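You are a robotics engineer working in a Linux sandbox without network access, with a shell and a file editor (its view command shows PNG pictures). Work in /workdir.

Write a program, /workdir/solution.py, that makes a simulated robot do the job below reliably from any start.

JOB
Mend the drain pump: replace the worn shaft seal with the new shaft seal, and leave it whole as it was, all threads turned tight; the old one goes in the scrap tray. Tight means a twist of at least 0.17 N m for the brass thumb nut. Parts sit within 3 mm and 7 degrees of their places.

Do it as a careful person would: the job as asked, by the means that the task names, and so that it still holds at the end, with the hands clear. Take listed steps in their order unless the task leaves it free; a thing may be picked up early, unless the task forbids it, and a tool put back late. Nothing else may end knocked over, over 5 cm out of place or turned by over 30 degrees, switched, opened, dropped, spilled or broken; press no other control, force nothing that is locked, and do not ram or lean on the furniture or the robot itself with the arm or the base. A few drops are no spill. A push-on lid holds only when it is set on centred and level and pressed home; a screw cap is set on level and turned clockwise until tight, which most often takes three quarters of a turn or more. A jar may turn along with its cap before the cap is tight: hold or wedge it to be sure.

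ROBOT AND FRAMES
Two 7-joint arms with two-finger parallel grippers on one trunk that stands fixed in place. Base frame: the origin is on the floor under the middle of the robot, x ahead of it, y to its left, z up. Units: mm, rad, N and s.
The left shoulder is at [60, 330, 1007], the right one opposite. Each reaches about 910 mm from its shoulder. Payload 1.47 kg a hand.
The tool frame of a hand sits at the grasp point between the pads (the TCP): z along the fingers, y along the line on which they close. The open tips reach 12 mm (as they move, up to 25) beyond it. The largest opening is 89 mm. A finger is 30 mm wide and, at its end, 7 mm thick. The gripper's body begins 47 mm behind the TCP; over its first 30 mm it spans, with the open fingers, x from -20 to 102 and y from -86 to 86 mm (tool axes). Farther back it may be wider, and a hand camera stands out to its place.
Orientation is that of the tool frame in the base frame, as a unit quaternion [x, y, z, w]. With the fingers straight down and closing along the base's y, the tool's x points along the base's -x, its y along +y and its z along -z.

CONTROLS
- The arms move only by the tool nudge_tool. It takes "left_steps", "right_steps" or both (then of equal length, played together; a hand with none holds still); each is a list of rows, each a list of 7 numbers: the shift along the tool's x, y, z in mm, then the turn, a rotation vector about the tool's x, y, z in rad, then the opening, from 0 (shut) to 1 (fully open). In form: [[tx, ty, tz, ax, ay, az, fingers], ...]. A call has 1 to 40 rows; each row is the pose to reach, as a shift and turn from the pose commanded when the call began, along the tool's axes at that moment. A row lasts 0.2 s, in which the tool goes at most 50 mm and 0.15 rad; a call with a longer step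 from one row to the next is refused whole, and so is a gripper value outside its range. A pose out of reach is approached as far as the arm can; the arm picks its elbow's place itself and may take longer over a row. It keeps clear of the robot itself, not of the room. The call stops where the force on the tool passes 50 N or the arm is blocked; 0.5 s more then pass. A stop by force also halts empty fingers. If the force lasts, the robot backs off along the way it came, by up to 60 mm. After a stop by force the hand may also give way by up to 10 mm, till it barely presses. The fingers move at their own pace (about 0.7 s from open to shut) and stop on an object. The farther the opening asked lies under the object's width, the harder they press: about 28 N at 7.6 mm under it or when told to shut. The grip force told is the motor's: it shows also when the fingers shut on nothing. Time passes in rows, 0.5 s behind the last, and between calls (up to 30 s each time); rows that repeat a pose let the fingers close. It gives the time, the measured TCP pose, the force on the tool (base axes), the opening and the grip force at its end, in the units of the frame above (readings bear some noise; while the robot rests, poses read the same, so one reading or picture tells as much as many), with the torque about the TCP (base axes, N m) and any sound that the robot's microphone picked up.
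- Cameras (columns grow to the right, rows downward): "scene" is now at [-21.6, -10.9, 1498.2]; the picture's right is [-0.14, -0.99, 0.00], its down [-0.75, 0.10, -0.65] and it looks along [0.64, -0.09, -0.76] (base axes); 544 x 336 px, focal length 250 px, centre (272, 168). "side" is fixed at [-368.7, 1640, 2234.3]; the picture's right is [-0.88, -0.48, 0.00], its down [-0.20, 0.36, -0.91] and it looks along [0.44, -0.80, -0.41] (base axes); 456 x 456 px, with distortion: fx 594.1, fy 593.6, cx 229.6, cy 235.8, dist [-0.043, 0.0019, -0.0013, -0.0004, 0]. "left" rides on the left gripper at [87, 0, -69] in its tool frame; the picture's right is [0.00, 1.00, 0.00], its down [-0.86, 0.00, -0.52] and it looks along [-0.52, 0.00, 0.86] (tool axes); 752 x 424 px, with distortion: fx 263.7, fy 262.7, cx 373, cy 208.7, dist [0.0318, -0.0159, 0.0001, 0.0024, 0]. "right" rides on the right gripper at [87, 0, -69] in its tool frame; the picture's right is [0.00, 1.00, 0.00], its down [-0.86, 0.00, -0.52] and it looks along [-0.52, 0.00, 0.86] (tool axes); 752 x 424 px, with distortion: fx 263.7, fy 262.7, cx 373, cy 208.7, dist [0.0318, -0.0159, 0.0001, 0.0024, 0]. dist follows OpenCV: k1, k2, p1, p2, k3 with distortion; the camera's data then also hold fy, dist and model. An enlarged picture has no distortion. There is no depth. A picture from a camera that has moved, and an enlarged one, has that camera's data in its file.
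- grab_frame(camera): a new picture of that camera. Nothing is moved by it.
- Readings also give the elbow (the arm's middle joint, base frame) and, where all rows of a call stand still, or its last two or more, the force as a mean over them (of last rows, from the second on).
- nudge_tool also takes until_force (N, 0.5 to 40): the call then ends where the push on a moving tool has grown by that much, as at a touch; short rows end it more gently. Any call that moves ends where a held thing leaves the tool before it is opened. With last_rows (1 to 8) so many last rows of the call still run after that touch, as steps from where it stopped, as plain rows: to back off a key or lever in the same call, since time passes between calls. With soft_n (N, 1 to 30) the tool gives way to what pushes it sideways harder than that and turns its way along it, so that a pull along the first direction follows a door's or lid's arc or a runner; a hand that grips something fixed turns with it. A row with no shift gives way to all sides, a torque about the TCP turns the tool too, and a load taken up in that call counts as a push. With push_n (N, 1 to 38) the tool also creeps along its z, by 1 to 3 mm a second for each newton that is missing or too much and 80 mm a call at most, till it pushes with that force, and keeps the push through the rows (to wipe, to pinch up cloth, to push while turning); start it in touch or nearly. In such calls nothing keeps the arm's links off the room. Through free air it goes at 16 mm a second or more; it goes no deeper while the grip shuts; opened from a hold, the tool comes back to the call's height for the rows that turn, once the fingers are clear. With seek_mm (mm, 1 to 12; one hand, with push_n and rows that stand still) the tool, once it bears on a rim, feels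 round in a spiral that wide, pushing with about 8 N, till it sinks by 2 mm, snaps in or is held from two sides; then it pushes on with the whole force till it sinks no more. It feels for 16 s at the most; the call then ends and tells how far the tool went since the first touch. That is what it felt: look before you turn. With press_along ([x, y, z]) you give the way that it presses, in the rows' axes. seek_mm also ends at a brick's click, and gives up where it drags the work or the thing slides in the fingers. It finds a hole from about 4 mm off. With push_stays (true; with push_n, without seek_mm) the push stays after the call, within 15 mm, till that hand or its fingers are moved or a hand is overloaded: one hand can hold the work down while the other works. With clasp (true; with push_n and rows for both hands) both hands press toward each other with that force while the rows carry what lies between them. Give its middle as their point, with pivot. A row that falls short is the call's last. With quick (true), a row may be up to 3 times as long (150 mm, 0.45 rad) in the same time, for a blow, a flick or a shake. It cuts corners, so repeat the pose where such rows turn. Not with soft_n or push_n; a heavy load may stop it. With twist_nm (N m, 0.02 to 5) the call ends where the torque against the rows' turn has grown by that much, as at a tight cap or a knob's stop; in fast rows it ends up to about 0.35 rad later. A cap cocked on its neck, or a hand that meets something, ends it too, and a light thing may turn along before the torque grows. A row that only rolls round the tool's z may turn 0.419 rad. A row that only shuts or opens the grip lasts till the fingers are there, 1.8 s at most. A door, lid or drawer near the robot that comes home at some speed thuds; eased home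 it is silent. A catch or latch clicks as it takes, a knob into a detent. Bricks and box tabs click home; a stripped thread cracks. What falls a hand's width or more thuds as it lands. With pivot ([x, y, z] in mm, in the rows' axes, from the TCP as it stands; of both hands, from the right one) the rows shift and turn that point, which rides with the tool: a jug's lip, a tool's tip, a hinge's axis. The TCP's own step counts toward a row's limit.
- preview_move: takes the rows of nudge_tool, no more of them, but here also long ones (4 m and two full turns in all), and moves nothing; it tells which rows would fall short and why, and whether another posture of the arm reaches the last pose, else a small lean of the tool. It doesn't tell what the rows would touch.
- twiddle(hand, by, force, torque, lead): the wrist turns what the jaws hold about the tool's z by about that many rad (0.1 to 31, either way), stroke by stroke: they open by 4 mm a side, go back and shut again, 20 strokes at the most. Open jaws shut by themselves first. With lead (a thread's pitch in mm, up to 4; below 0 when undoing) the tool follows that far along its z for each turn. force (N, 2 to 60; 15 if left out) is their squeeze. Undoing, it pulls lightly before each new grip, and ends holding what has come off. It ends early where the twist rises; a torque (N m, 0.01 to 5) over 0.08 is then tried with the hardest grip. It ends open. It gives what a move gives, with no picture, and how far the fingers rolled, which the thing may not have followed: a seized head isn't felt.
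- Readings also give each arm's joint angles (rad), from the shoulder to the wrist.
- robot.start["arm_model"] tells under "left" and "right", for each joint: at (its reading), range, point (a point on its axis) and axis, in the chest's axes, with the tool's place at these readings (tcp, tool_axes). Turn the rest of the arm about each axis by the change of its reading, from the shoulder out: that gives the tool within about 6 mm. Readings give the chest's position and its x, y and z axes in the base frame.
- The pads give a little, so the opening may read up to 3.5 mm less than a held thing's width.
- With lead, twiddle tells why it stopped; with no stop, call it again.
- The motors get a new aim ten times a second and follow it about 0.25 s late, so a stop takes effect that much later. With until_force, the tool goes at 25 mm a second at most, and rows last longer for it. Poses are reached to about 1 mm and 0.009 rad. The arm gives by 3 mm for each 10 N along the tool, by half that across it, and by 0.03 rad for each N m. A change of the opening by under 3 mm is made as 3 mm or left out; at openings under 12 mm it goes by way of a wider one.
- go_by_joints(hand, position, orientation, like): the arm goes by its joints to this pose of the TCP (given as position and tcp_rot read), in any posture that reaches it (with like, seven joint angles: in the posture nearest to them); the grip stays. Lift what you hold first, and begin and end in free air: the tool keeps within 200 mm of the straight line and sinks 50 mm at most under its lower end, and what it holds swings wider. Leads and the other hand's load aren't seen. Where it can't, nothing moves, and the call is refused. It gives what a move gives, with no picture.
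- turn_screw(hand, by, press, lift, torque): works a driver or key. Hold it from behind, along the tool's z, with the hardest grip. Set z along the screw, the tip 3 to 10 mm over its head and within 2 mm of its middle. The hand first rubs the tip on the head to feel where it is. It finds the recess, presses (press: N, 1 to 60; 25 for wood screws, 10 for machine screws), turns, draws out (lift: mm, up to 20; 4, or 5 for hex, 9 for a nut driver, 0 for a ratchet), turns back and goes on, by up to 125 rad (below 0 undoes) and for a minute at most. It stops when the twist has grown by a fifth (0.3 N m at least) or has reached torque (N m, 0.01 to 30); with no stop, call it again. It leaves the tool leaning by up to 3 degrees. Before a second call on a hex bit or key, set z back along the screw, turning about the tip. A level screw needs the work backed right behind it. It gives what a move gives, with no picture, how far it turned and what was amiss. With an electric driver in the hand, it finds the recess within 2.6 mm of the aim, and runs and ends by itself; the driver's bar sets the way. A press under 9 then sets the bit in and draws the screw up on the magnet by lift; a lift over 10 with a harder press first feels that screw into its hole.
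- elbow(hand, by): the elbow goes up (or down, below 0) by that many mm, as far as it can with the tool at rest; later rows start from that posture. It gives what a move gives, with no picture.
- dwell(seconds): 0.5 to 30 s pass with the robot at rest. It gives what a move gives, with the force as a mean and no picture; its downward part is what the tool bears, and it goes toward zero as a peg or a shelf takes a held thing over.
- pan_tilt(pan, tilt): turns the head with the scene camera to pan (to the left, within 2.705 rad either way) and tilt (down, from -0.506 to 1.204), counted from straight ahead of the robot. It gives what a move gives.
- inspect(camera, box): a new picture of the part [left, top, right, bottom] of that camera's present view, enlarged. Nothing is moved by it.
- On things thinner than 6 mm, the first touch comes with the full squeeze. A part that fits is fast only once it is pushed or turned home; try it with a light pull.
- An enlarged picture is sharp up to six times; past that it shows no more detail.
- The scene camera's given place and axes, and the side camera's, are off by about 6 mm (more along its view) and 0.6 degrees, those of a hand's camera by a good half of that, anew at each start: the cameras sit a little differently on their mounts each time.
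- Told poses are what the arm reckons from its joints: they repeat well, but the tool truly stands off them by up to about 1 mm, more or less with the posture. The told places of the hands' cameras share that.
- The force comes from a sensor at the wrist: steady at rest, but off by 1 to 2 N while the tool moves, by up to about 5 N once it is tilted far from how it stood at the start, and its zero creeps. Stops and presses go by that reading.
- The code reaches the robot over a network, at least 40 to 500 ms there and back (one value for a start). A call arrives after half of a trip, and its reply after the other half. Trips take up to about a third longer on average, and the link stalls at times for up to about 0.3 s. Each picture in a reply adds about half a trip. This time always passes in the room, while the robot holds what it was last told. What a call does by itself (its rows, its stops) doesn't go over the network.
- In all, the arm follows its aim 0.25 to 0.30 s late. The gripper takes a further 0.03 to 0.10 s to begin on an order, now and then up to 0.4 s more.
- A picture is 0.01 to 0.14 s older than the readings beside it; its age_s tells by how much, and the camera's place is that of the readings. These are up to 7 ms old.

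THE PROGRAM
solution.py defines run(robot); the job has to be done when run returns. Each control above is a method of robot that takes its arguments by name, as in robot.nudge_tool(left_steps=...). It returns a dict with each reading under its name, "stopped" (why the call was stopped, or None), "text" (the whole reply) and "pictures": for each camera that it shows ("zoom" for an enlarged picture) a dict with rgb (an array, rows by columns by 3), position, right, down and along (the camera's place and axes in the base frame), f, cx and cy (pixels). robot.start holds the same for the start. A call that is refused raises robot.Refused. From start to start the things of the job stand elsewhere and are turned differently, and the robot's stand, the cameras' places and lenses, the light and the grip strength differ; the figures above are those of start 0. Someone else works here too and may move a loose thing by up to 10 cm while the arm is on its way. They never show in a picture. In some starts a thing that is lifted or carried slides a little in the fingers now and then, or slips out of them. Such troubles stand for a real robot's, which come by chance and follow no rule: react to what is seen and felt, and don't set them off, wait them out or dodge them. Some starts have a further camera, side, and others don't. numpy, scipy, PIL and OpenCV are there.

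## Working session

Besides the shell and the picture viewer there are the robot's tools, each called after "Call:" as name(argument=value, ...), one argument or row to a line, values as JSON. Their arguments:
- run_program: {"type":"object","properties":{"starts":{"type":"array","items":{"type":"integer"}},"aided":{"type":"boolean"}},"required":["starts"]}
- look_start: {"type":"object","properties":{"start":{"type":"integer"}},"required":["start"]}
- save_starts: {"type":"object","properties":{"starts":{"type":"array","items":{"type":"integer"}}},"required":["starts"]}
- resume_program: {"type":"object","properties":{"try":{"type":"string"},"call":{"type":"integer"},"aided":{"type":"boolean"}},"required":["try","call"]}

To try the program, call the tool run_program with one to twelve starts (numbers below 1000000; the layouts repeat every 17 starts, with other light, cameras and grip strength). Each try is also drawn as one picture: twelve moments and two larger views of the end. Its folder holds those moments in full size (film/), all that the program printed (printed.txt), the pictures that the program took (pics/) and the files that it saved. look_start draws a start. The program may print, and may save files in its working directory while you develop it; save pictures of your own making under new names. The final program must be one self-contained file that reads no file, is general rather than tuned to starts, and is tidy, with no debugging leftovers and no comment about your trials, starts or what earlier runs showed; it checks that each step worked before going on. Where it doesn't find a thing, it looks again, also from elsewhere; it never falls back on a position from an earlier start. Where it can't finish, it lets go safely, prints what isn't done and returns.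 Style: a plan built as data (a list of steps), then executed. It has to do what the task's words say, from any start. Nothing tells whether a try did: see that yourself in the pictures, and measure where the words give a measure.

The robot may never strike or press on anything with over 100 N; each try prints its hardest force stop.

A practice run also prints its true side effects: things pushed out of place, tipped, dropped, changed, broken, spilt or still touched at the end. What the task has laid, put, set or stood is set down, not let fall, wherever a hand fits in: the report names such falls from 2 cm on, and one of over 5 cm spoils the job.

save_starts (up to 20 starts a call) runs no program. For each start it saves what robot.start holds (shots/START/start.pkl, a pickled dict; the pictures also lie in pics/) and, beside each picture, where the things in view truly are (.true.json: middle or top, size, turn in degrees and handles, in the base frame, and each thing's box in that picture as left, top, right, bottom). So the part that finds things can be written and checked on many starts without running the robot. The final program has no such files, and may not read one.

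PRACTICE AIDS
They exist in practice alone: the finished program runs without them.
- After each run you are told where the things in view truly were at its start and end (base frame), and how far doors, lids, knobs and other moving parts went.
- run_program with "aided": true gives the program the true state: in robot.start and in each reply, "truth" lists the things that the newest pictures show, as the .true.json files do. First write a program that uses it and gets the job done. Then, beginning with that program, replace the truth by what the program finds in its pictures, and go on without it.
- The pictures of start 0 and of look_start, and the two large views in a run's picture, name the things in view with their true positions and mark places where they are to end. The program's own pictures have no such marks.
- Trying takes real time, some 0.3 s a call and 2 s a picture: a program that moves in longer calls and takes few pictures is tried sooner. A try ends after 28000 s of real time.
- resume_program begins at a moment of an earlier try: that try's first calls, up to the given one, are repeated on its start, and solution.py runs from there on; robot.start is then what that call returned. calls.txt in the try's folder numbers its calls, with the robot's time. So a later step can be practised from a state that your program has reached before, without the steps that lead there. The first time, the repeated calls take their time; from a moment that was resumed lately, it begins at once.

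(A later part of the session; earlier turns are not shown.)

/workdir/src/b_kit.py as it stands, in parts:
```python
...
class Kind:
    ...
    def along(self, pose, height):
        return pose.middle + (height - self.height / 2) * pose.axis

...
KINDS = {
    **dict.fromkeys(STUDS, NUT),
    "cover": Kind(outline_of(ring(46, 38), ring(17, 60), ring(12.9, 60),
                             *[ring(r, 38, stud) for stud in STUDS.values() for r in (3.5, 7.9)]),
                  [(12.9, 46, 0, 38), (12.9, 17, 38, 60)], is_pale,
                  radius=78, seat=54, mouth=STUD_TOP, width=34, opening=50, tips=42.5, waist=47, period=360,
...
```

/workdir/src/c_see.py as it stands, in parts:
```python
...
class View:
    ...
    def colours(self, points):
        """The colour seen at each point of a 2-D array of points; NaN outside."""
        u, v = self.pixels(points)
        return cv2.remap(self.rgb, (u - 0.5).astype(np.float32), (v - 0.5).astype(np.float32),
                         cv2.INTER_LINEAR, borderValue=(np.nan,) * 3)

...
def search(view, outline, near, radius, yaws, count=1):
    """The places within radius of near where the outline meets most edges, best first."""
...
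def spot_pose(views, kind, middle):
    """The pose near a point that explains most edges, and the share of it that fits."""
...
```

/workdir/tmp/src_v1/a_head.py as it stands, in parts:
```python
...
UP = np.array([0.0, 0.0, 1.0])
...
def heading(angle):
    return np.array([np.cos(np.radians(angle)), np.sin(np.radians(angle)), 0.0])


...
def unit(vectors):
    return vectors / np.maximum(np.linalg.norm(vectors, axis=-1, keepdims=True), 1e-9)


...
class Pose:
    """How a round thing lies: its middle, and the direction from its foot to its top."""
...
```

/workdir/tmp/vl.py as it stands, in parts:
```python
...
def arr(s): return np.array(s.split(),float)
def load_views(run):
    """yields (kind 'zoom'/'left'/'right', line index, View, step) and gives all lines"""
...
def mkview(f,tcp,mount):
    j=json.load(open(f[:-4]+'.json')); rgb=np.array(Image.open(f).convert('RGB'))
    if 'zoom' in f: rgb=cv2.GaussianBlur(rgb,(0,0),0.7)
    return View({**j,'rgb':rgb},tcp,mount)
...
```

```bash
cd /workdir && sed -n 1745,1800p runs/030_start8/log.txt | cut -c1-260; cat tmp/ex.py; cat tmp/vl.py; cat src/z_dev.py
```

```text
 1633.8   TRUTH new seal [558, -3, 748] y0 t0; back plate [618, 281, 750] y-88 t180; impeller [554, 337, 750] y0 t0; pump cover [718, 394, 770] y-90 t0; impeller cap [587, 400, 746] y-90 t0; nut [490, 386, 748] y-133 t0; nut [492, 266, 748] y-147 t0; nut [493,
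 1633.8 > unpin 
 1635.3   #1086 r 4 [-8.47 90.14 -3.72 -0.09  0.    0.19  0.  ]  p [ 462.  -149.4  975. ] F [ 0.18  0.47 -0.02] Tz -0.04 w 0.0 ff 22.0 RF 0 roll -16 q [ 54 -24 -30 145 -22  32] 
 1635.3   #1087 grab_frame right tcp [ 462.  -149.4  975. ] mount [ 0.94 -1.19  7.75  0.    0.    0.  ] 
 1635.3   TRUTH new seal [558, -3, 748] y0 t0; back plate [618, 281, 750] y-88 t180; impeller [554, 337, 750] y0 t0; pump cover [718, 394, 770] y-90 t0; impeller cap [587, 400, 746] y-90 t0; nut [490, 386, 748] y-133 t0; nut [492, 266, 748] y-147 t0; nut [493,
 1635.3 < sightings - [525.09 -60.05 740.1 ] = ([ 581.02 -170.53  721.81],[ 645.86 -126.22  772.37],[ 602.44 -100.96  862.54],..15)
 1635.3 > examine worn seal [ 674.59 -129.38  763.16]
 1635.3 > unpin 
 1638.1   #1088 r 9 [130.77  46.16 153.44  -0.2   -0.41   0.88   1.  ]  p [ 648.5 -115.3  891.7] F [-0.02  0.57 -0.02] Tz -0.02 w 88.8 ff 0.0 RF 0 roll -35 q [ 42  38 -30  81  20  66] 
 1638.1   #1089 grab_frame right tcp [ 648.5 -115.3  891.7] mount [ 0.94 -1.19  7.75  0.    0.    0.  ] 
 1638.1   TRUTH new seal [558, -3, 748] y0 t0; back plate [618, 281, 750] y-88 t180; impeller [554, 337, 750] y0 t0; pump cover [718, 394, 770] y-90 t0; impeller cap [587, 400, 746] y-90 t0; nut [490, 386, 748] y-133 t0; nut [492, 266, 748] y-147 t0; nut [493,
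 1638.1   #1090 inspect right tcp [ 648.5 -115.3  891.7] mount [ 0.94 -1.19  7.75  0.    0.    0.  ] [313, 74, 433, 194]
 1638.1 > unpin 
 1641.5   #1091 r 13 [29.68 30.56  0.32 -0.    0.   -1.57  1.  ]  p [ 660.3 -156.5  891.7] F [-0.02  0.67 -0.02] Tz -0.02 w 88.8 ff 0.0 RF 0 roll 52 q [ 27  35 -15  82   9  64] 
 1641.5   #1092 grab_frame right tcp [ 660.3 -156.5  891.7] mount [ 0.94 -1.19  7.75  0.    0.    0.  ] 
 1641.5   TRUTH new seal [558, -3, 748] y0 t0; back plate [618, 281, 750] y-88 t180; impeller [554, 337, 750] y0 t0; pump cover [718, 394, 770] y-90 t0; impeller cap [587, 400, 746] y-90 t0; nut [490, 386, 748] y-133 t0; nut [492, 266, 748] y-147 t0; nut [493,
 1641.5   #1093 inspect right tcp [ 660.3 -156.5  891.7] mount [ 0.94 -1.19  7.75  0.    0.    0.  ] [311, 72, 431, 192]
 1641.5 < sightings - [ 674.59 -129.38  763.16] = ()
 1641.5 < spot_pose - [ 674.59 -129.38  763.16] = (Pose([ 667.   -130.07  755.95],lean 99 to 15),0.62)
 1641.5 < examine worn seal [ 674.59 -129.38  763.16] = Pose([ 667.   -130.07  755.95],lean 99 to 15)
 1641.5 < seek worn seal = Pose([ 667.   -130.07  755.95],lean 99 to 15)
 1641.5 SOUGHT worn seal rel [-962.45 1295.31 -732.1 ] tilt 0 err [  964.   -1555.07   747.95] lean 99 to 15
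 1641.5 > stand_up worn seal Pose([ 667.   -130.07  755.95],lean 99 to 15)
 1641.5 < best_hold right worn seal Pose([ 667.   -130.07  755.95],lean 99 to 15) = (254.53,0,[ 0.    0.   17.95])
 1641.5 < free_spot right worn seal (((290.04,60.00),(224.35,-30),(224.35,60)),((335.04,60.00),(269.35,-30),(269.35,60)),((245.04,60.00),(179.35,-30),(179.35,60))) = ([500.17 -19.69 740.1 ],290.04)
 1641.5 > unpin 
 1645.0   #1094 r 3 [26.22 -6.25  0.23  0.    0.   -0.2   0.54]  p [ 667.4 -129.9  891. ] F [-0.22  0.37  0.08] Tz -0.02 w 48.7 ff 0.0 RF 0 roll 60 q [ 27  38 -12  77   8  66] 
 1646.4   #1095 r 4 [ -0.05  -0.16 100.17   0.    -0.    -0.     0.54]  p [ 667.2 -130.   790.6] F [ 0.08  0.37 -0.02] Tz -0.02 w 48.7 ff 0.0 RF 0 roll 62 q [ 27  45 -12  82  10  54] 
 1647.6   #1096 r 3 [0.   0.   0.   0.   0.   0.   0.54]  p [ 667.2 -129.8  791.1] F [0.15 0.42 0.04] Tz -0.02 w 48.7 ff 0.0 RF 0 roll 62 q [ 27  45 -12  82  10  54] 
 1649.2   #1097 r 5 [-0.04 -0.08 16.88  0.    0.    0.    0.54] {'until_force': '6'} p [ 667.2 -129.8  773.4] F [-0.37  0.05 -0.06] Tz -0.01 w 48.7 ff 0.0 RF 0 roll 62 q [ 27  47 -12  83  10  52] 
 1650.7   #1098 r 3 [0. 0. 0. 0. 0. 0. 0.]  p [ 667.2 -129.9  773.5] F [-0.24  0.09 -0.02] Tz 0.0 w 17.6 ff 27.8 RF -0 roll 62 q [ 27  47 -12  83  10  52] 
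 1652.3   #1099 r 5 [  -0.1     0.09 -134.2     0.      0.     -0.      0.  ]  p [ 667.  -131.   908.7] F [ 0.03  0.05 -0.56] Tz -0.02 w 17.6 ff 27.9 RF -0 roll 60 q [ 27  37 -12  76   8  68] 
 1655.1   #1100 r 11 [  48.77 -181.57   -0.07    0.33    1.01   -0.57    0.  ]  p [505.5 -34.  908.4] F [ 1.63  0.85 -1.76] Tz 0.3 w 17.6 ff 27.9 RF -2 roll 131 q [  5  24   8 110  61  73] 
 1655.1 > set_down right [500.17 -19.69 740.1 ] 290.04
 1656.7   #1101 r 5 [-113.41    0.04   65.02   -0.      0.     -0.      0.  ]  p [504.7 -34.2 777.3] F [ 1.23  0.55 -1.86] Tz 0.24 w 2.8 ff 25.3 RF -2 roll 143 q [  5  40   9 108  63  65] 
 1656.7 TROUBLE Trouble('the worn seal slipped out of the fingers') at [('find', 1100), ('stand_up', 1251), ('set_down', 1190), ('carry', 925), ('travel', 698), ('reaches', 712), ('glide', 740), ('_dropping_send', 1735), ('send', 668)]
 1656.7 STEP make safe call 1101
 1656.7 > unpin 
 1657.9   #1102 r 3 [-0.21 -0.81  0.15  0.    0.    0.    0.  ]  p [504.9 -35.1 777.5] F [ 1.33  0.79 -1.76] Tz 0.26 w 2.8 ff 25.3 RF -2 roll 143 q [  5  40   9 108  63  65] 
 1659.3   #1103 r 3 [0.   0.   0.   0.   0.   0.   0.14]  p [505.  -35.1 777.8] F [ 1.26  0.95 -0.09] Tz 0.23 w 12.9 ff 0.2 RF 0 roll 143 q [  5  40   9 108  63  65] 
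 1660.7   #1104 r 4 [ 98.8   -0.   -56.48   0.     0.    -0.     0.14]  p [504.3 -34.8 891. ] F [ 1.23  0.75 -0.86] Tz 0.24 w 12.9 ff 0.1 RF -1 roll 132 q [  4  26  10 111  60  71]  heard: thud
exec(open('/workdir/tmp/vl.py').read())
def examines(runs):
    out=[]
    for run in runs:
        try: L,V=load_views(run)
        except Exception as e: continue
        for i,l in enumerate(L):
            m=re.search(r'> examine (.*?) \[(.*?)\]',l)
            if not m: continue
            vs=[x for x in V if x[1]>i][:4]
            if len(vs)<4 or vs[1][0]!='inspect' or vs[3][0]!='inspect': continue
            name,pt=m[1],arr(m[2]); views=[]
            for w,z in (vs[:2],vs[2:]):
                v=mkview(*z[2:5]); v.wood=mkview(*w[2:5]).wood; views.append(v)
            key={'cover':'pump cover','cap':'impeller cap'}.get(name,'nut' if 'nut' in name else name)
            T=[(np.array(eval(c),float),float(t)) for x in L[i:vs[3][1]+2] if 'TRUTH' in x for c,t in re.findall(r'(?:TRUTH |; )'+key+r' (\[.*?\]) y\S+ t([\d.]+)',x)]
            T=min(T,key=lambda t:np.linalg.norm(t[0]-pt)) if T else None
            out.append(dict(run=run,name=name,point=pt,close=views,truth=T if T and np.linalg.norm(T[0]-pt)<40 else None))
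    return out
def sp(views,kind,middle,n,spread,reaches=(5,4,3),keep=12):
    def best(poses, reaches, count):
        fits = [fit_pose(views, kind, pose, reaches) for pose in poses]
        return sorted(fits, key=lambda f: -np.sum(f[1] - 0.45))[:count]
    wide = (kind.girth / 13) ** 0.7 * np.array(reaches)
    axes = [np.sqrt(1 - z * z) * heading(137.5 * i) + z * UP for i, z in enumerate(np.linspace(-1, 1, n))]
    poses = [pose for pose, _ in best([Pose(middle+spread(kind)*axes[(37*i)%n], axis) for i,axis in enumerate(axes)], wide, keep)]
    poses += [Pose(pose.middle + shift * pose.axis, -pose.axis) for pose in poses[:5] for shift in (-5, 0, 5)]
    pose, matches = best(poses, (wide[-1], wide[-1], 2, 2, 1.5, 1.2), 1)[0]
    return pose, float(matches.mean())
if __name__=='__main__':
    runs=[os.path.basename(r) for p in ('021','022','023','027') for r in sorted(glob.glob(f'/workdir/runs/{p}_*'))]
    E=examines(runs)[int(sys.argv[1])::2]
    for e in E:
        k=KINDS[e['name']]; vs=e['close']
        old=max([sp(vs,k,m,80,lambda k:0) for m in [e['point'],*sightings(vs,k,e['point'])[:1]]],key=lambda f:f[1])
        new=sp(vs,k,e['point'],240,lambda k:.4*k.girth)
        f=lambda r:('%.1f %4.0f (%.2f)'%(np.linalg.norm(r[0].middle-e['truth'][0]),r[0].lean-e['truth'][1],r[1]) if e['truth'] else '(%.2f)'%r[1])
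        print(e['run'],e['name'],'t%.0f off %.0f'%(e['truth'][1],np.linalg.norm(e['truth'][0]-e['point'])) if e['truth'] else 'NONE','|',f(old),'|',f(new),flush=True)
import sys,pickle,time,glob,os
for f in ('a_head','b_kit','c_see'): exec(open(f'/workdir/src/{f}.py').read())
np.set_printoptions(precision=2,suppress=True,linewidth=200)
def draw(view,outline,place,name):
    im=np.clip(view.rgb,0,255).astype(np.uint8)[...,::-1].copy()
    im=cv2.resize(im,None,fx=2,fy=2,interpolation=cv2.INTER_CUBIC)
    p,n=posed(outline,place,view); u,v=view.pixels(p)
    for a,b in zip(u,v): cv2.circle(im,(int(round(2*a-.5)),int(round(2*b-.5))),1,(0,255,0),-1)
    cv2.imwrite(name,im)
import re,json
from PIL import Image
def arr(s): return np.array(s.split(),float)
def load_views(run):
    """yields (kind 'zoom'/'left'/'right', line index, View, step) and gives all lines"""
    L=open(f'/workdir/runs/{run}/log.txt').read().splitlines()
    files=sorted(f for f in glob.glob(f'/workdir/runs/{run}/pics/*.png') if not os.path.basename(f).startswith('000_'))
    files.sort(key=lambda f:int(os.path.basename(f).split('_')[0]))
    out=[];k=0;step=''
    for i,l in enumerate(L):
        if ' STEP ' in l: step=l.split('STEP ')[1]
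        m=re.search(r'#\d+ (grab_frame|inspect) (\w+) tcp \[(.*?)\] mount \[(.*?)\]',l)
        if m:
            out.append((m[1],i,files[k],arr(m[3]),arr(m[4]),step)); k+=1
    assert k==len(files),(k,len(files))
    return L,out
def mkview(f,tcp,mount):
    j=json.load(open(f[:-4]+'.json')); rgb=np.array(Image.open(f).convert('RGB'))
    if 'zoom' in f: rgb=cv2.GaussianBlur(rgb,(0,0),0.7)
    return View({**j,'rgb':rgb},tcp,mount)
def load_drop(f):
    d=pickle.load(open(f,'rb')); vs=[]
    for pic,tcp,o,ax in d['views']:
        v=View(pic); v.origin,v.axes,v.tcp=o,ax,tcp; vs.append(v)
    d['views']=vs; d['pump']=Place(*d['pump']); d['tray']=Place(*d['tray']); d['loose']={k:Place(*p) for k,p in d['loose'].items()}; d['id']=f.split('start')[1].replace('/drop','.')[:-4]
    return d
def drops(run='019'): return [load_drop(f) for f in sorted(glob.glob(f'/workdir/runs/{run}_start*/drop*.pkl'))]

def load_seek(f):
    d=pickle.load(open(f,'rb'))
    for key in ('wide','close'):
        vs=[]
        for pic,tcp,o,ax,wood in d[key]:
            v=View(pic); v.origin,v.axes,v.tcp,v.wood=o,ax,tcp,wood; vs.append(v)
        d[key]=vs
    d['id']=f.split('runs/')[1].replace('_start','.').replace('/seek','.')[:-4]; d['pose']=Pose(*d['pose']); d['pump']=Place(*d['pump']); d['c']=np.array(d['truth']['centre'],float); d['tilt']=d['truth'].get('tilt',0)
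    return d
def seeks(name=None,run='0*'):
    out=[]
    for f in sorted(glob.glob(f'/workdir/runs/{run}_start*/seek*.pkl')):
        if name is None or pickle.load(open(f,'rb'))['name']==name: out.append(load_seek(f))
    return out


# ================= development logging (not part of the final program)
import traceback as _tb
np.set_printoptions(precision=2, suppress=True, linewidth=250)
_LOG = open("log.txt", "w"); _STATES = open("states.txt", "w"); _T = {"t": 0, "n": 0, "truth": None}
def _log(*a): print("%7.1f" % _T["t"], *a, file=_LOG, flush=True)
def _fmt(x):
    if isinstance(x, Place): return "Place(%s,%.2f)" % (x.foot, x.yaw)
    if isinstance(x, Arm): return x.side
    if isinstance(x, Pose): return "Pose(%s,lean %.0f to %.0f)" % (x.middle, x.lean, bearing(x.axis))
    if isinstance(x, (View, Kind)): return "-"
    if isinstance(x, (list, tuple)): return "(" + ",".join(_fmt(i) for i in x[:3]) + ",..%d" % len(x) * (len(x) > 3) + ")"
    if isinstance(x, (float, np.floating)): return "%.2f" % x
    return str(x)
_call = Arm.call
def _logged_call(self, control, **k):
    r = _call(self, control, **k); _T["t"] = r.get("time", _T["t"]); _T["n"] += 1
    if control in ("grab_frame", "inspect"):
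        _log("  #%d" % _T["n"], control, self.side, "tcp", self.position, "mount", self.mount, k.get("box", ""))
        if control == "grab_frame" and "truth" in r:
            _log("  TRUTH", "; ".join("%s %s y%g t%g" % (t["name"].replace("brass thumb ", "").replace("shaft ", ""), [int(c) for c in t["centre"]], t["yaw"], t.get("tilt", 0)) for t in r["truth"] if "centre" in t and "board" not in t["name"] and "leaflet" not in t["name"]))
    else:
        rows = k.get(self.side + "_steps", [[0] * 7]); o = {a: _fmt(b) for a, b in k.items() if "steps" not in a} if control == "nudge_tool" else control
        _log("  #%d" % _T["n"], self.side[0], len(rows), np.array(rows[-1]), o or "", "p", self.position, "F", self.force - self.tare, "Tz", self.reading("ft_torque")[2], "w", self.width, "ff", self.reading("finger_force"), "RF %.0f" % r["right_contact_force"][2], "roll %.0f" % self.roll, "q", np.degrees(self.reading("joint angles")[:6]).round().astype(int), (r["stopped"] or "")[:75], *[l for l in r["text"].splitlines() if l.startswith("heard")])
    return r
Arm.call = _logged_call
def _wrap(owner, name):
    f = owner[name] if isinstance(owner, dict) else getattr(owner, name)
    def g(*a, **k):
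        tag = name + " " + " ".join(_fmt(x) for x in a[1:] if not isinstance(x, np.ndarray) or x.size < 7)
        if not isinstance(owner, dict) and name not in ("stance", "sits_true", "nut_stroke", "lean", "free_spot", "best_hold"): _log(">", tag)
        r = f(*a, **k)
        if r is not None: _log("<", tag, "=", _fmt(r))
        if name == "locate_pump": _log("< pump", _fmt(a[0].pump))
        return r
    g.__name__ = name
    owner.__setitem__(name, g) if isinstance(owner, dict) else setattr(owner, name, g)
for _n in ("spot_upright", "spot_pose", "sightings", "spot_pump", "spot_tray", "calibrate"): _wrap(globals(), _n)
for _n in "locate_pump find seek examine best_hold stand_up sits_true grip set_down offer touch_top pin unpin nut_stroke lean free_spot press_home".split(): _wrap(Job, _n)
_fit = fit
def fit(view, outline, place, *a, **k):
    r = _fit(view, outline, place, *a, **k)
    who = _tb.extract_stack(limit=2)[0].name
    if who in ("sits_true", "locate_pump", "survey"): _log("< fit", who, "from", _fmt(place), "by", r[0].foot - place.foot, "%.2f share %.2f" % (r[0].yaw - place.yaw, r[1]))
    return r
_attempt = attempt
def attempt(job, action, *arguments):
    _log("STEP", describe((action, *arguments)), "call", _T["n"])
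    _P = lambda p: p and (p.foot.round(2).tolist(), round(float(p.yaw), 2))
    print(_T["n"], dict(step=describe((action, *arguments)), pump=_P(job.pump), tray=_P(job.tray), fitted=sorted(job.fitted), pinned=job.pinned, loose={k: _P(v) for k, v in job.loose.items()},
          last_seen={k: np.round(v, 1).tolist() for k, v in job.last_seen.items()}, mounts=[a.mount.round(3).tolist() for a in (job.left, job.right)],
          aims=[(a.aim.round(2).tolist(), a.aim_rotation.as_quat().round(5).tolist(), float(a.jaws), a.tare.tolist()) for a in (job.left, job.right)]), file=_STATES, flush=True)
    def logged(job, *a):
        try: action(job, *a)
        except Exception as e:
            _log("TROUBLE", repr(e)[:300], "at", [(f.name, f.lineno) for f in _tb.extract_tb(e.__traceback__) if f.name not in ("g", "logged")]); raise
    logged.__name__ = action.__name__
    return _attempt(job, logged, *arguments)
```

```bash
cd /workdir && cat > tmp/cc.py <<'EOF'
exec(open('/workdir/tmp/vl.py').read())
def body(kind,pose):
    side=unit(np.cross(pose.axis,[1,2,3.3])); front=np.cross(side,pose.axis)
    a=np.linspace(0,2*np.pi,16,endpoint=False)[:,None]
    return np.array([kind.along(pose,lo+s*(hi-lo))+(0.35*bore+0.65*r)*(np.cos(a)*side+np.sin(a)*front) for bore,r,lo,hi in kind.tubes for s in (0.25,0.5,0.75)])
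def cshare(views,kind,pose):
    P=body(kind,pose)
    return [float(kind.colour(*np.moveaxis(v.colours(P)/v.wood,2,0)).mean()) for v in views]
def fits(runs):
    for run in runs:
        try: L,V=load_views(run)
        except Exception as e: print('skip',run,e); continue
        for i,l in enumerate(L):
            m=re.search(r'> examine (.*?) \[(.*?)\]',l)
            if not m: continue
            vs=[x for x in V if x[1]>i][:4]
            if len(vs)<4 or vs[1][0]!='inspect' or vs[3][0]!='inspect': continue
            name,pt=m[1],arr(m[2])
            F=[];acc=False
            for x in L[vs[3][1]+1:vs[3][1]+8]:
                q=re.search(r'< spot_pose.*= \(Pose\(\[(.*?)\],lean (\S+) to (\S+)\),([\d.]+)\)',x)
                if q:
                    le,be=float(q[2]),float(q[3]); F.append((Pose(arr(q[1]),np.sin(np.radians(le))*heading(be)+np.cos(np.radians(le))*UP),float(q[4])))
                elif '< examine' in x: acc=True; break
                elif '> ' in x or '#' in x: break
            if not F: continue
            pose,share=max(F,key=lambda f:f[1])
            if share<0.42: continue
            views=[]
            for w,z in (vs[:2],vs[2:]):
                v=mkview(*z[2:5]); v.wood=mkview(*w[2:5]).wood; views.append(v)
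            key={'cover':'pump cover','cap':'impeller cap'}.get(name,'nut' if 'nut' in name else name)
            T=[(np.array(eval(c),float),float(t)) for x in L[i:vs[3][1]+2] if 'TRUTH' in x for c,t in re.findall(r'(?:TRUTH |; )'+key+r' (\[.*?\]) y\S+ t([\d.]+)',x)]
            if not any('TRUTH' in x for x in L[i:vs[3][1]+2]): continue
            T=min(T,key=lambda t:np.linalg.norm(t[0]-pose.middle)) if T else None
            err=np.linalg.norm(T[0]-pose.middle) if T else 999
            yield dict(run=run,t=l.split()[0],name=name,pose=pose,share=share,acc=acc,err=err,tilt=T[1] if T else -1,views=views,files=[vs[1][2],vs[3][2]])
if __name__=='__main__':
    runs=[os.path.basename(r) for p in ('021','022','023','027','029','030') for r in sorted(glob.glob(f'/workdir/runs/{p}_*'))]
    out=[]
    for e in fits(runs):
        k=KINDS[e['name']]; P=body(k,e['pose'])
        out.append({**{a:b for a,b in e.items() if a not in('views','pose')},'pose':(e['pose'].middle,e['pose'].axis),'cols':[v.colours(P)/v.wood for v in e['views']]})
    pickle.dump(out,open('/workdir/tmp/cc.pkl','wb'))
    print(len(out))
EOF
time python3 tmp/cc.py; sed -n 1,74p src/a_head.py
```

```text
414
"""Mend the drain pump: strip it, swap the shaft seal, and build it up again.

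The left hand does all the work on the pump. The right hand holds the loose
pump down while push fits are pulled off, and carries the seals where the left
cannot reach. Lengths are in mm, forces in N and angles in degrees.
"""
from dataclasses import dataclass
from itertools import groupby, product

import cv2
import numpy as np
from scipy.optimize import least_squares
from scipy.spatial.transform import Rotation

UP = np.array([0.0, 0.0, 1.0])


class Trouble(Exception):
    """A step did not work."""


class Missing(Trouble):
    """A part is nowhere to be seen."""


def spun(angle):
    return Rotation.from_euler("z", angle, degrees=True)


def wrap(angle, period=360.0):
    return (angle + period / 2) % period - period / 2


def heading(angle):
    return np.array([np.cos(np.radians(angle)), np.sin(np.radians(angle)), 0.0])


def bearing(vector):
    return float(np.degrees(np.arctan2(vector[1], vector[0])))


def unit(vectors):
    return vectors / np.maximum(np.linalg.norm(vectors, axis=-1, keepdims=True), 1e-9)


def gap(a, b):
    """Level distance between two points."""
    return float(np.hypot(a[0] - b[0], a[1] - b[1]))


def at_height(point, z):
    return np.array([point[0], point[1], z], float)


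@dataclass
class Place:
    """Where an upright thing stands: the middle of its foot, and its turn."""
    foot: np.ndarray
    yaw: float = 0.0

    def point(self, x=0.0, y=0.0, z=0.0):
        return self.foot + spun(self.yaw).apply([x, y, z])


@dataclass
class Pose:
    """How a round thing lies: its middle, and the direction from its foot to its top."""
    middle: np.ndarray
    axis: np.ndarray

    @property
    def lean(self):
        return float(np.degrees(np.arccos(np.clip(self.axis[2], -1, 1))))

real	0m51.786s
user	0m36.563s
sys	0m3.982s
```

```bash
cd /workdir && cat > tmp/cc2.py <<'EOF'
exec(open('/workdir/tmp/vl.py').read())
E=pickle.load(open('/workdir/tmp/cc.pkl','rb'))
from collections import defaultdict
G=defaultdict(list)
for e in E:
    k=KINDS[e['name']]
    cs=[float(k.colour(*np.moveaxis(c,2,0)).mean()) for c in e['cols']]
    n='nut' if 'nut' in e['name'] else e['name']
    G[n,e['err']<8].append((round(np.mean(cs),2),round(min(cs),2),e['share'],e['acc'],e['run'].replace('_start','.')+'@'+e['t'],round(e['err']),e['tilt']))
for key in sorted(G):
    L=sorted(G[key],reverse=not key[1])
    print(key,len(L),'share range',min(x[2] for x in L),max(x[2] for x in L))
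    for x in L[:7]: print('    ',*x)
    if not key[1]:
        print('   accepted:'); 
        for x in L:
            if x[3]: print('      ',*x)
EOF
python3 tmp/cc2.py
```

```text
('back plate', np.False_) 2 share range 0.43 0.45
     0.37 0.36 0.45 False 030.16@1654.6 269 180.0
     0.3 0.29 0.43 False 030.8@1127.5 238 180.0
   accepted:
('back plate', np.True_) 28 share range 0.43 0.78
     0.67 0.38 0.63 False 030.10@1365.2 0 0.0
     0.73 0.53 0.75 False 030.10@1485.0 1 0.0
     0.77 0.56 0.58 False 030.10@1528.2 0 0.0
     0.8 0.66 0.7 False 030.10@1325.6 1 0.0
     0.82 0.64 0.69 True 030.11@1261.8 1 61.0
     0.82 0.73 0.61 True 030.14@1799.7 1 69.0
     0.84 0.68 0.77 True 030.14@1821.4 1 69.0
('cap', np.True_) 8 share range 0.81 0.9
     1.0 1.0 0.81 True 027.15@759.0 1 90.0
     1.0 1.0 0.82 True 027.15@717.5 1 90.0
     1.0 1.0 0.83 True 027.15@1299.2 1 180.0
     1.0 1.0 0.84 True 027.15@1389.1 1 90.0
     1.0 1.0 0.86 True 027.15@1432.0 1 0.0
     1.0 1.0 0.86 True 027.15@808.1 1 0.0
     1.0 1.0 0.86 True 027.16@500.8 1 0.0
('cover', np.False_) 1 share range 0.43 0.43
     0.91 0.84 0.43 False 030.3@458.1 23 28.0
   accepted:
('cover', np.True_) 18 share range 0.43 0.73
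     0.8 0.62 0.67 True 030.6@540.5 5 57.0
     0.86 0.82 0.66 True 030.3@565.1 5 0.0
     0.87 0.86 0.7 True 030.11@536.3 5 0.0
     0.88 0.76 0.56 True 030.16@531.6 5 58.0
     0.88 0.88 0.63 True 030.16@622.6 5 0.0
     0.88 0.88 0.68 True 030.10@613.8 4 0.0
     0.89 0.88 0.65 True 027.13@1096.6 4 0.0
('impeller', np.False_) 29 share range 0.42 0.65
     0.7 0.7 0.43 False 030.14@945.6 15 100.0
     0.63 0.46 0.43 False 030.10@890.2 103 70.0
     0.51 0.27 0.47 False 030.14@1143.3 164 180.0
     0.51 0.22 0.45 False 030.11@819.1 145 180.0
     0.43 0.26 0.49 False 030.11@1071.5 82 135.0
     0.43 0.21 0.44 False 030.14@982.3 115 100.0
     0.4 0.19 0.47 False 030.14@1466.7 107 100.0
   accepted:
       0.33 0.33 0.63 True 030.16@1432.7 342 100.0
       0.33 0.31 0.56 True 030.16@1230.5 343 100.0
       0.33 0.31 0.54 True 030.16@1186.0 340 100.0
       0.32 0.31 0.52 True 030.16@1255.1 343 100.0
       0.31 0.28 0.57 True 030.16@1374.2 340 100.0
       0.3 0.3 0.64 True 030.16@1280.7 341 100.0
       0.3 0.29 0.58 True 030.16@1311.7 339 100.0
       0.3 0.03 0.47 True 030.14@1357.1 121 100.0
       0.29 0.28 0.61 True 030.16@1340.3 340 100.0
       0.28 0.28 0.63 True 030.16@1403.1 340 100.0
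       0.28 0.26 0.65 True 030.16@1462.3 340 100.0
       0.27 0.26 0.63 True 030.16@1495.5 340 100.0
       0.21 0.19 0.52 True 030.14@1487.7 364 100.0
('impeller', np.True_) 40 share range 0.42 0.8
     0.86 0.8 0.44 False 030.16@1109.2 4 100.0
     0.88 0.78 0.52 True 030.14@1599.6 2 100.0
     0.92 0.85 0.42 False 030.14@1558.7 1 100.0
     0.94 0.91 0.74 True 030.11@983.3 0 98.0
     0.96 0.93 0.64 True 030.8@919.7 1 99.0
     0.99 0.98 0.76 True 027.23@1028.1 1 0.0
     0.99 0.98 0.79 True 030.3@794.3 1 4.0
('new seal', np.False_) 67 share range 0.42 0.67
     0.84 0.78 0.61 False 022.12@1527.3 895 0.0
     0.81 0.72 0.6 False 023.17@550.8 910 90.0
     0.73 0.47 0.58 False 022.12@700.1 896 0.0
     0.69 0.39 0.54 False 022.12@693.7 822 0.0
     0.68 0.35 0.59 False 022.12@1100.0 897 0.0
     0.52 0.48 0.48 False 022.12@1113.3 764 0.0
     0.48 0.28 0.46 False 022.12@1093.9 826 0.0
   accepted:
       0.46 0.34 0.61 True 021.5@75.5 154 0.0
       0.05 0.04 0.67 True 022.12@1055.7 892 0.0
       0.03 0.01 0.63 True 021.5@49.7 233 0.0
('new seal', np.True_) 84 share range 0.61 0.91
     0.47 0.0 0.81 True 022.5@96.3 2 0.0
     0.48 0.0 0.77 True 027.12@52.9 3 0.0
     0.48 0.0 0.81 True 022.3@298.7 1 0.0
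     0.48 0.0 0.84 True 027.16@50.4 2 0.0
     0.48 0.0 0.84 True 029.5@62.1 1 0.0
     0.49 0.0 0.79 True 022.12@50.6 1 0.0
     0.49 0.0 0.83 True 022.3@100.6 1 0.0
('nut', np.False_) 53 share range 0.42 0.66
     0.56 0.21 0.45 False 022.12@2159.1 167 0.0
     0.55 0.5 0.53 False 022.12@1980.1 68 0.0
     0.52 0.08 0.45 False 022.12@1951.8 165 0.0
     0.49 0.36 0.49 False 022.12@2038.0 176 0.0
     0.47 0.39 0.43 False 022.3@904.6 32 0.0
     0.36 0.32 0.61 False 022.5@884.6 173 0.0
     0.34 0.18 0.45 False 022.3@922.9 59 0.0
   accepted:
       0.23 0.0 0.66 True 022.5@914.4 120 0.0
('nut', np.True_) 49 share range 0.54 0.91
     0.7 0.46 0.61 False 022.3@581.4 1 0.0
     0.71 0.5 0.56 False 022.3@913.8 1 0.0
     0.73 0.53 0.58 False 022.3@668.2 1 0.0
     0.74 0.55 0.57 False 022.3@779.9 1 0.0
     0.81 0.71 0.8 True 022.3@436.8 1 90.0
     0.86 0.72 0.54 False 022.3@865.5 2 0.0
     0.89 0.84 0.87 True 022.7@593.3 1 46.0
('worn seal', np.False_) 27 share range 0.42 0.62
     0.4 0.29 0.62 True 030.8@1635.3 1977 0.0
     0.29 0.01 0.55 False 027.23@705.0 208 0.0
     0.28 0.0 0.47 False 030.16@2012.5 999 -1
     0.26 0.17 0.43 False 027.23@698.9 219 0.0
     0.26 0.0 0.48 False 030.16@1858.0 999 -1
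     0.21 0.17 0.44 False 027.18@815.3 243 0.0
     0.14 0.12 0.42 False 027.23@788.1 70 0.0
   accepted:
       0.4 0.29 0.62 True 030.8@1635.3 1977 0.0
('worn seal', np.True_) 8 share range 0.73 0.91
     0.0 0.0 0.9 True 030.6@1784.8 0 0.0
     0.01 0.0 0.86 True 027.18@874.5 1 0.0
     0.01 0.0 0.86 True 027.18@977.1 0 0.0
     0.03 0.02 0.76 True 027.17@897.8 1 0.0
     0.05 0.01 0.83 True 027.17@945.9 1 0.0
     0.05 0.05 0.83 True 027.23@803.8 1 0.0
     0.26 0.22 0.73 True 030.6@1664.9 0 0.0
```

```bash
cd /workdir && cat > tmp/cc3.py <<'EOF'
exec(open('/workdir/tmp/vl.py').read())
E=pickle.load(open('/workdir/tmp/cc.pkl','rb'))
want=sys.argv[1:]
rows=[]
for w in want:
    for e in E:
        if e['run'].replace('_start','.')+'@'+e['t']==w:
            rows.append(np.vstack([cv2.resize(cv2.imread(f),(260,260)) for f in e['files']]))
            print(w,e['name'],e['share'],[np.nanmedian(c.reshape(-1,3),axis=0) for c in e['cols']])
cv2.imwrite('/workdir/tmp/a.png',np.hstack(rows))
EOF
python3 tmp/cc3.py 030.6@1784.8 027.18@874.5 030.6@1664.9 030.8@1635.3 030.16@1432.7 027.12@52.9 022.12@1527.3
```

```text
030.6@1784.8 worn seal 0.9 [array([0.61, 0.57, 0.54], dtype=float32), array([0.56, 0.53, 0.51], dtype=float32)]
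027.18@874.5 worn seal 0.86 [array([0.58, 0.54, 0.49], dtype=float32), array([0.67, 0.63, 0.6 ], dtype=float32)]
030.6@1664.9 worn seal 0.73 [array([0.49, 0.47, 0.45], dtype=float32), array([0.71, 0.68, 0.68], dtype=float32)]
030.8@1635.3 worn seal 0.62 [array([0.58, 0.35, 0.36], dtype=float32), array([0.54, 0.31, 0.35], dtype=float32)]
030.16@1432.7 impeller 0.63 [array([0.6 , 0.69, 0.92], dtype=float32), array([0.66, 0.78, 1.04], dtype=float32)]
027.12@52.9 new seal 0.77 [array([0.74, 0.84, 1.07], dtype=float32), array([1.11, 1.32, 1.82], dtype=float32)]
022.12@1527.3 new seal 0.61 [array([0.86, 1.04, 1.41], dtype=float32), array([0.93, 1.1 , 1.46], dtype=float32)]
```

View /workdir/tmp/a.png

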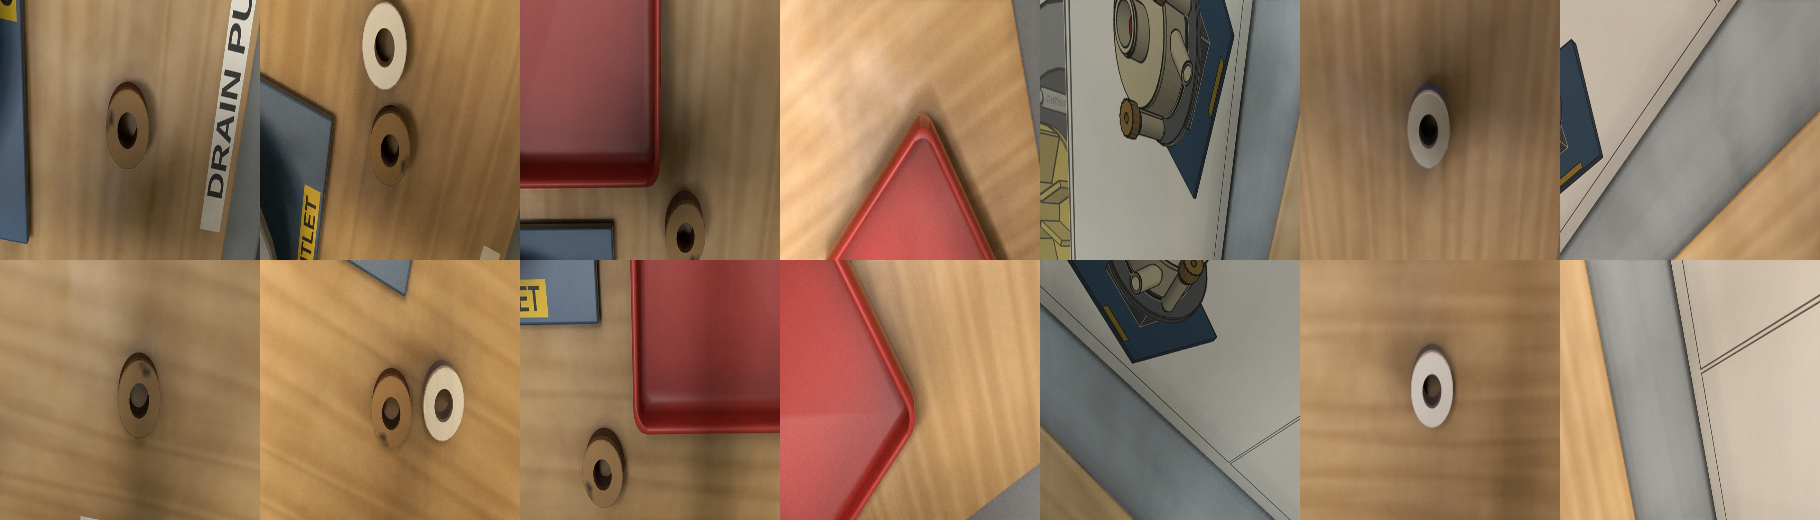

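```bash
cd /workdir && cat > tmp/cc4.py <<'EOF'
exec(open('/workdir/tmp/vl.py').read())
E=pickle.load(open('/workdir/tmp/cc.pkl','rb'))
for e in sorted(E,key=lambda e:(e['name'],e['share'])):
    k=KINDS[e['name']]
    cs=[float(k.colour(*np.moveaxis(c,2,0)).mean()) for c in e['cols']]
    ok=e['share']>(0.7 if np.mean(cs)<0.65 else 0.63 if k.small else 0.41)
    if ok!=(e['err']<8) or (e['err']<8 and e['share']<0.72 and np.mean(cs)<0.75):
        print('ACC' if ok else 'REJ','true' if e['err']<8 else 'FALSE',e['name'],e['run'].replace('_start','.')+'@'+e['t'],e['share'],np.round(cs,2),'err %.0f'%e['err'],'tilt',e['tilt'],'lean %.0f'%Pose(*e['pose']).lean,'was',e['acc'])
EOF
python3 tmp/cc4.py
```

```text
ACC true back plate 030.10@1365.2 0.63 [0.38 0.97] err 0 tilt 0.0 lean 1 was False
ACC FALSE cover 030.3@458.1 0.43 [0.98 0.84] err 23 tilt 28.0 lean 152 was False
ACC FALSE impeller 030.14@945.6 0.43 [0.71 0.7 ] err 15 tilt 100.0 lean 104 was False
REJ true left nut 022.3@865.5 0.54 [0.72 1.  ] err 2 tilt 0.0 lean 5 was False
REJ true left nut 022.3@913.8 0.56 [0.5  0.93] err 1 tilt 0.0 lean 4 was False
REJ true left nut 022.3@779.9 0.57 [0.55 0.94] err 1 tilt 0.0 lean 4 was False
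REJ true left nut 022.3@668.2 0.58 [0.53 0.93] err 1 tilt 0.0 lean 5 was False
REJ true left nut 022.3@731.5 0.6 [1. 1.] err 1 tilt 0.0 lean 5 was False
REJ true left nut 022.3@581.4 0.61 [0.46 0.94] err 1 tilt 0.0 lean 3 was False
REJ true left nut 022.3@638.2 0.61 [0.99 1.  ] err 3 tilt 0.0 lean 18 was False
REJ true left nut 022.12@1997.0 0.63 [0.94 1.  ] err 2 tilt 0.0 lean 7 was False
REJ true left nut 022.3@491.0 0.63 [0.96 1.  ] err 2 tilt 0.0 lean 14 was False
REJ true left nut 022.3@888.9 0.63 [1. 1.] err 3 tilt 0.0 lean 16 was False
REJ true new seal 027.15@53.5 0.61 [0.47 1.  ] err 4 tilt 0.0 lean 164 was True
REJ true new seal 023.17@65.2 0.64 [1.   0.28] err 7 tilt 0.0 lean 166 was True
```

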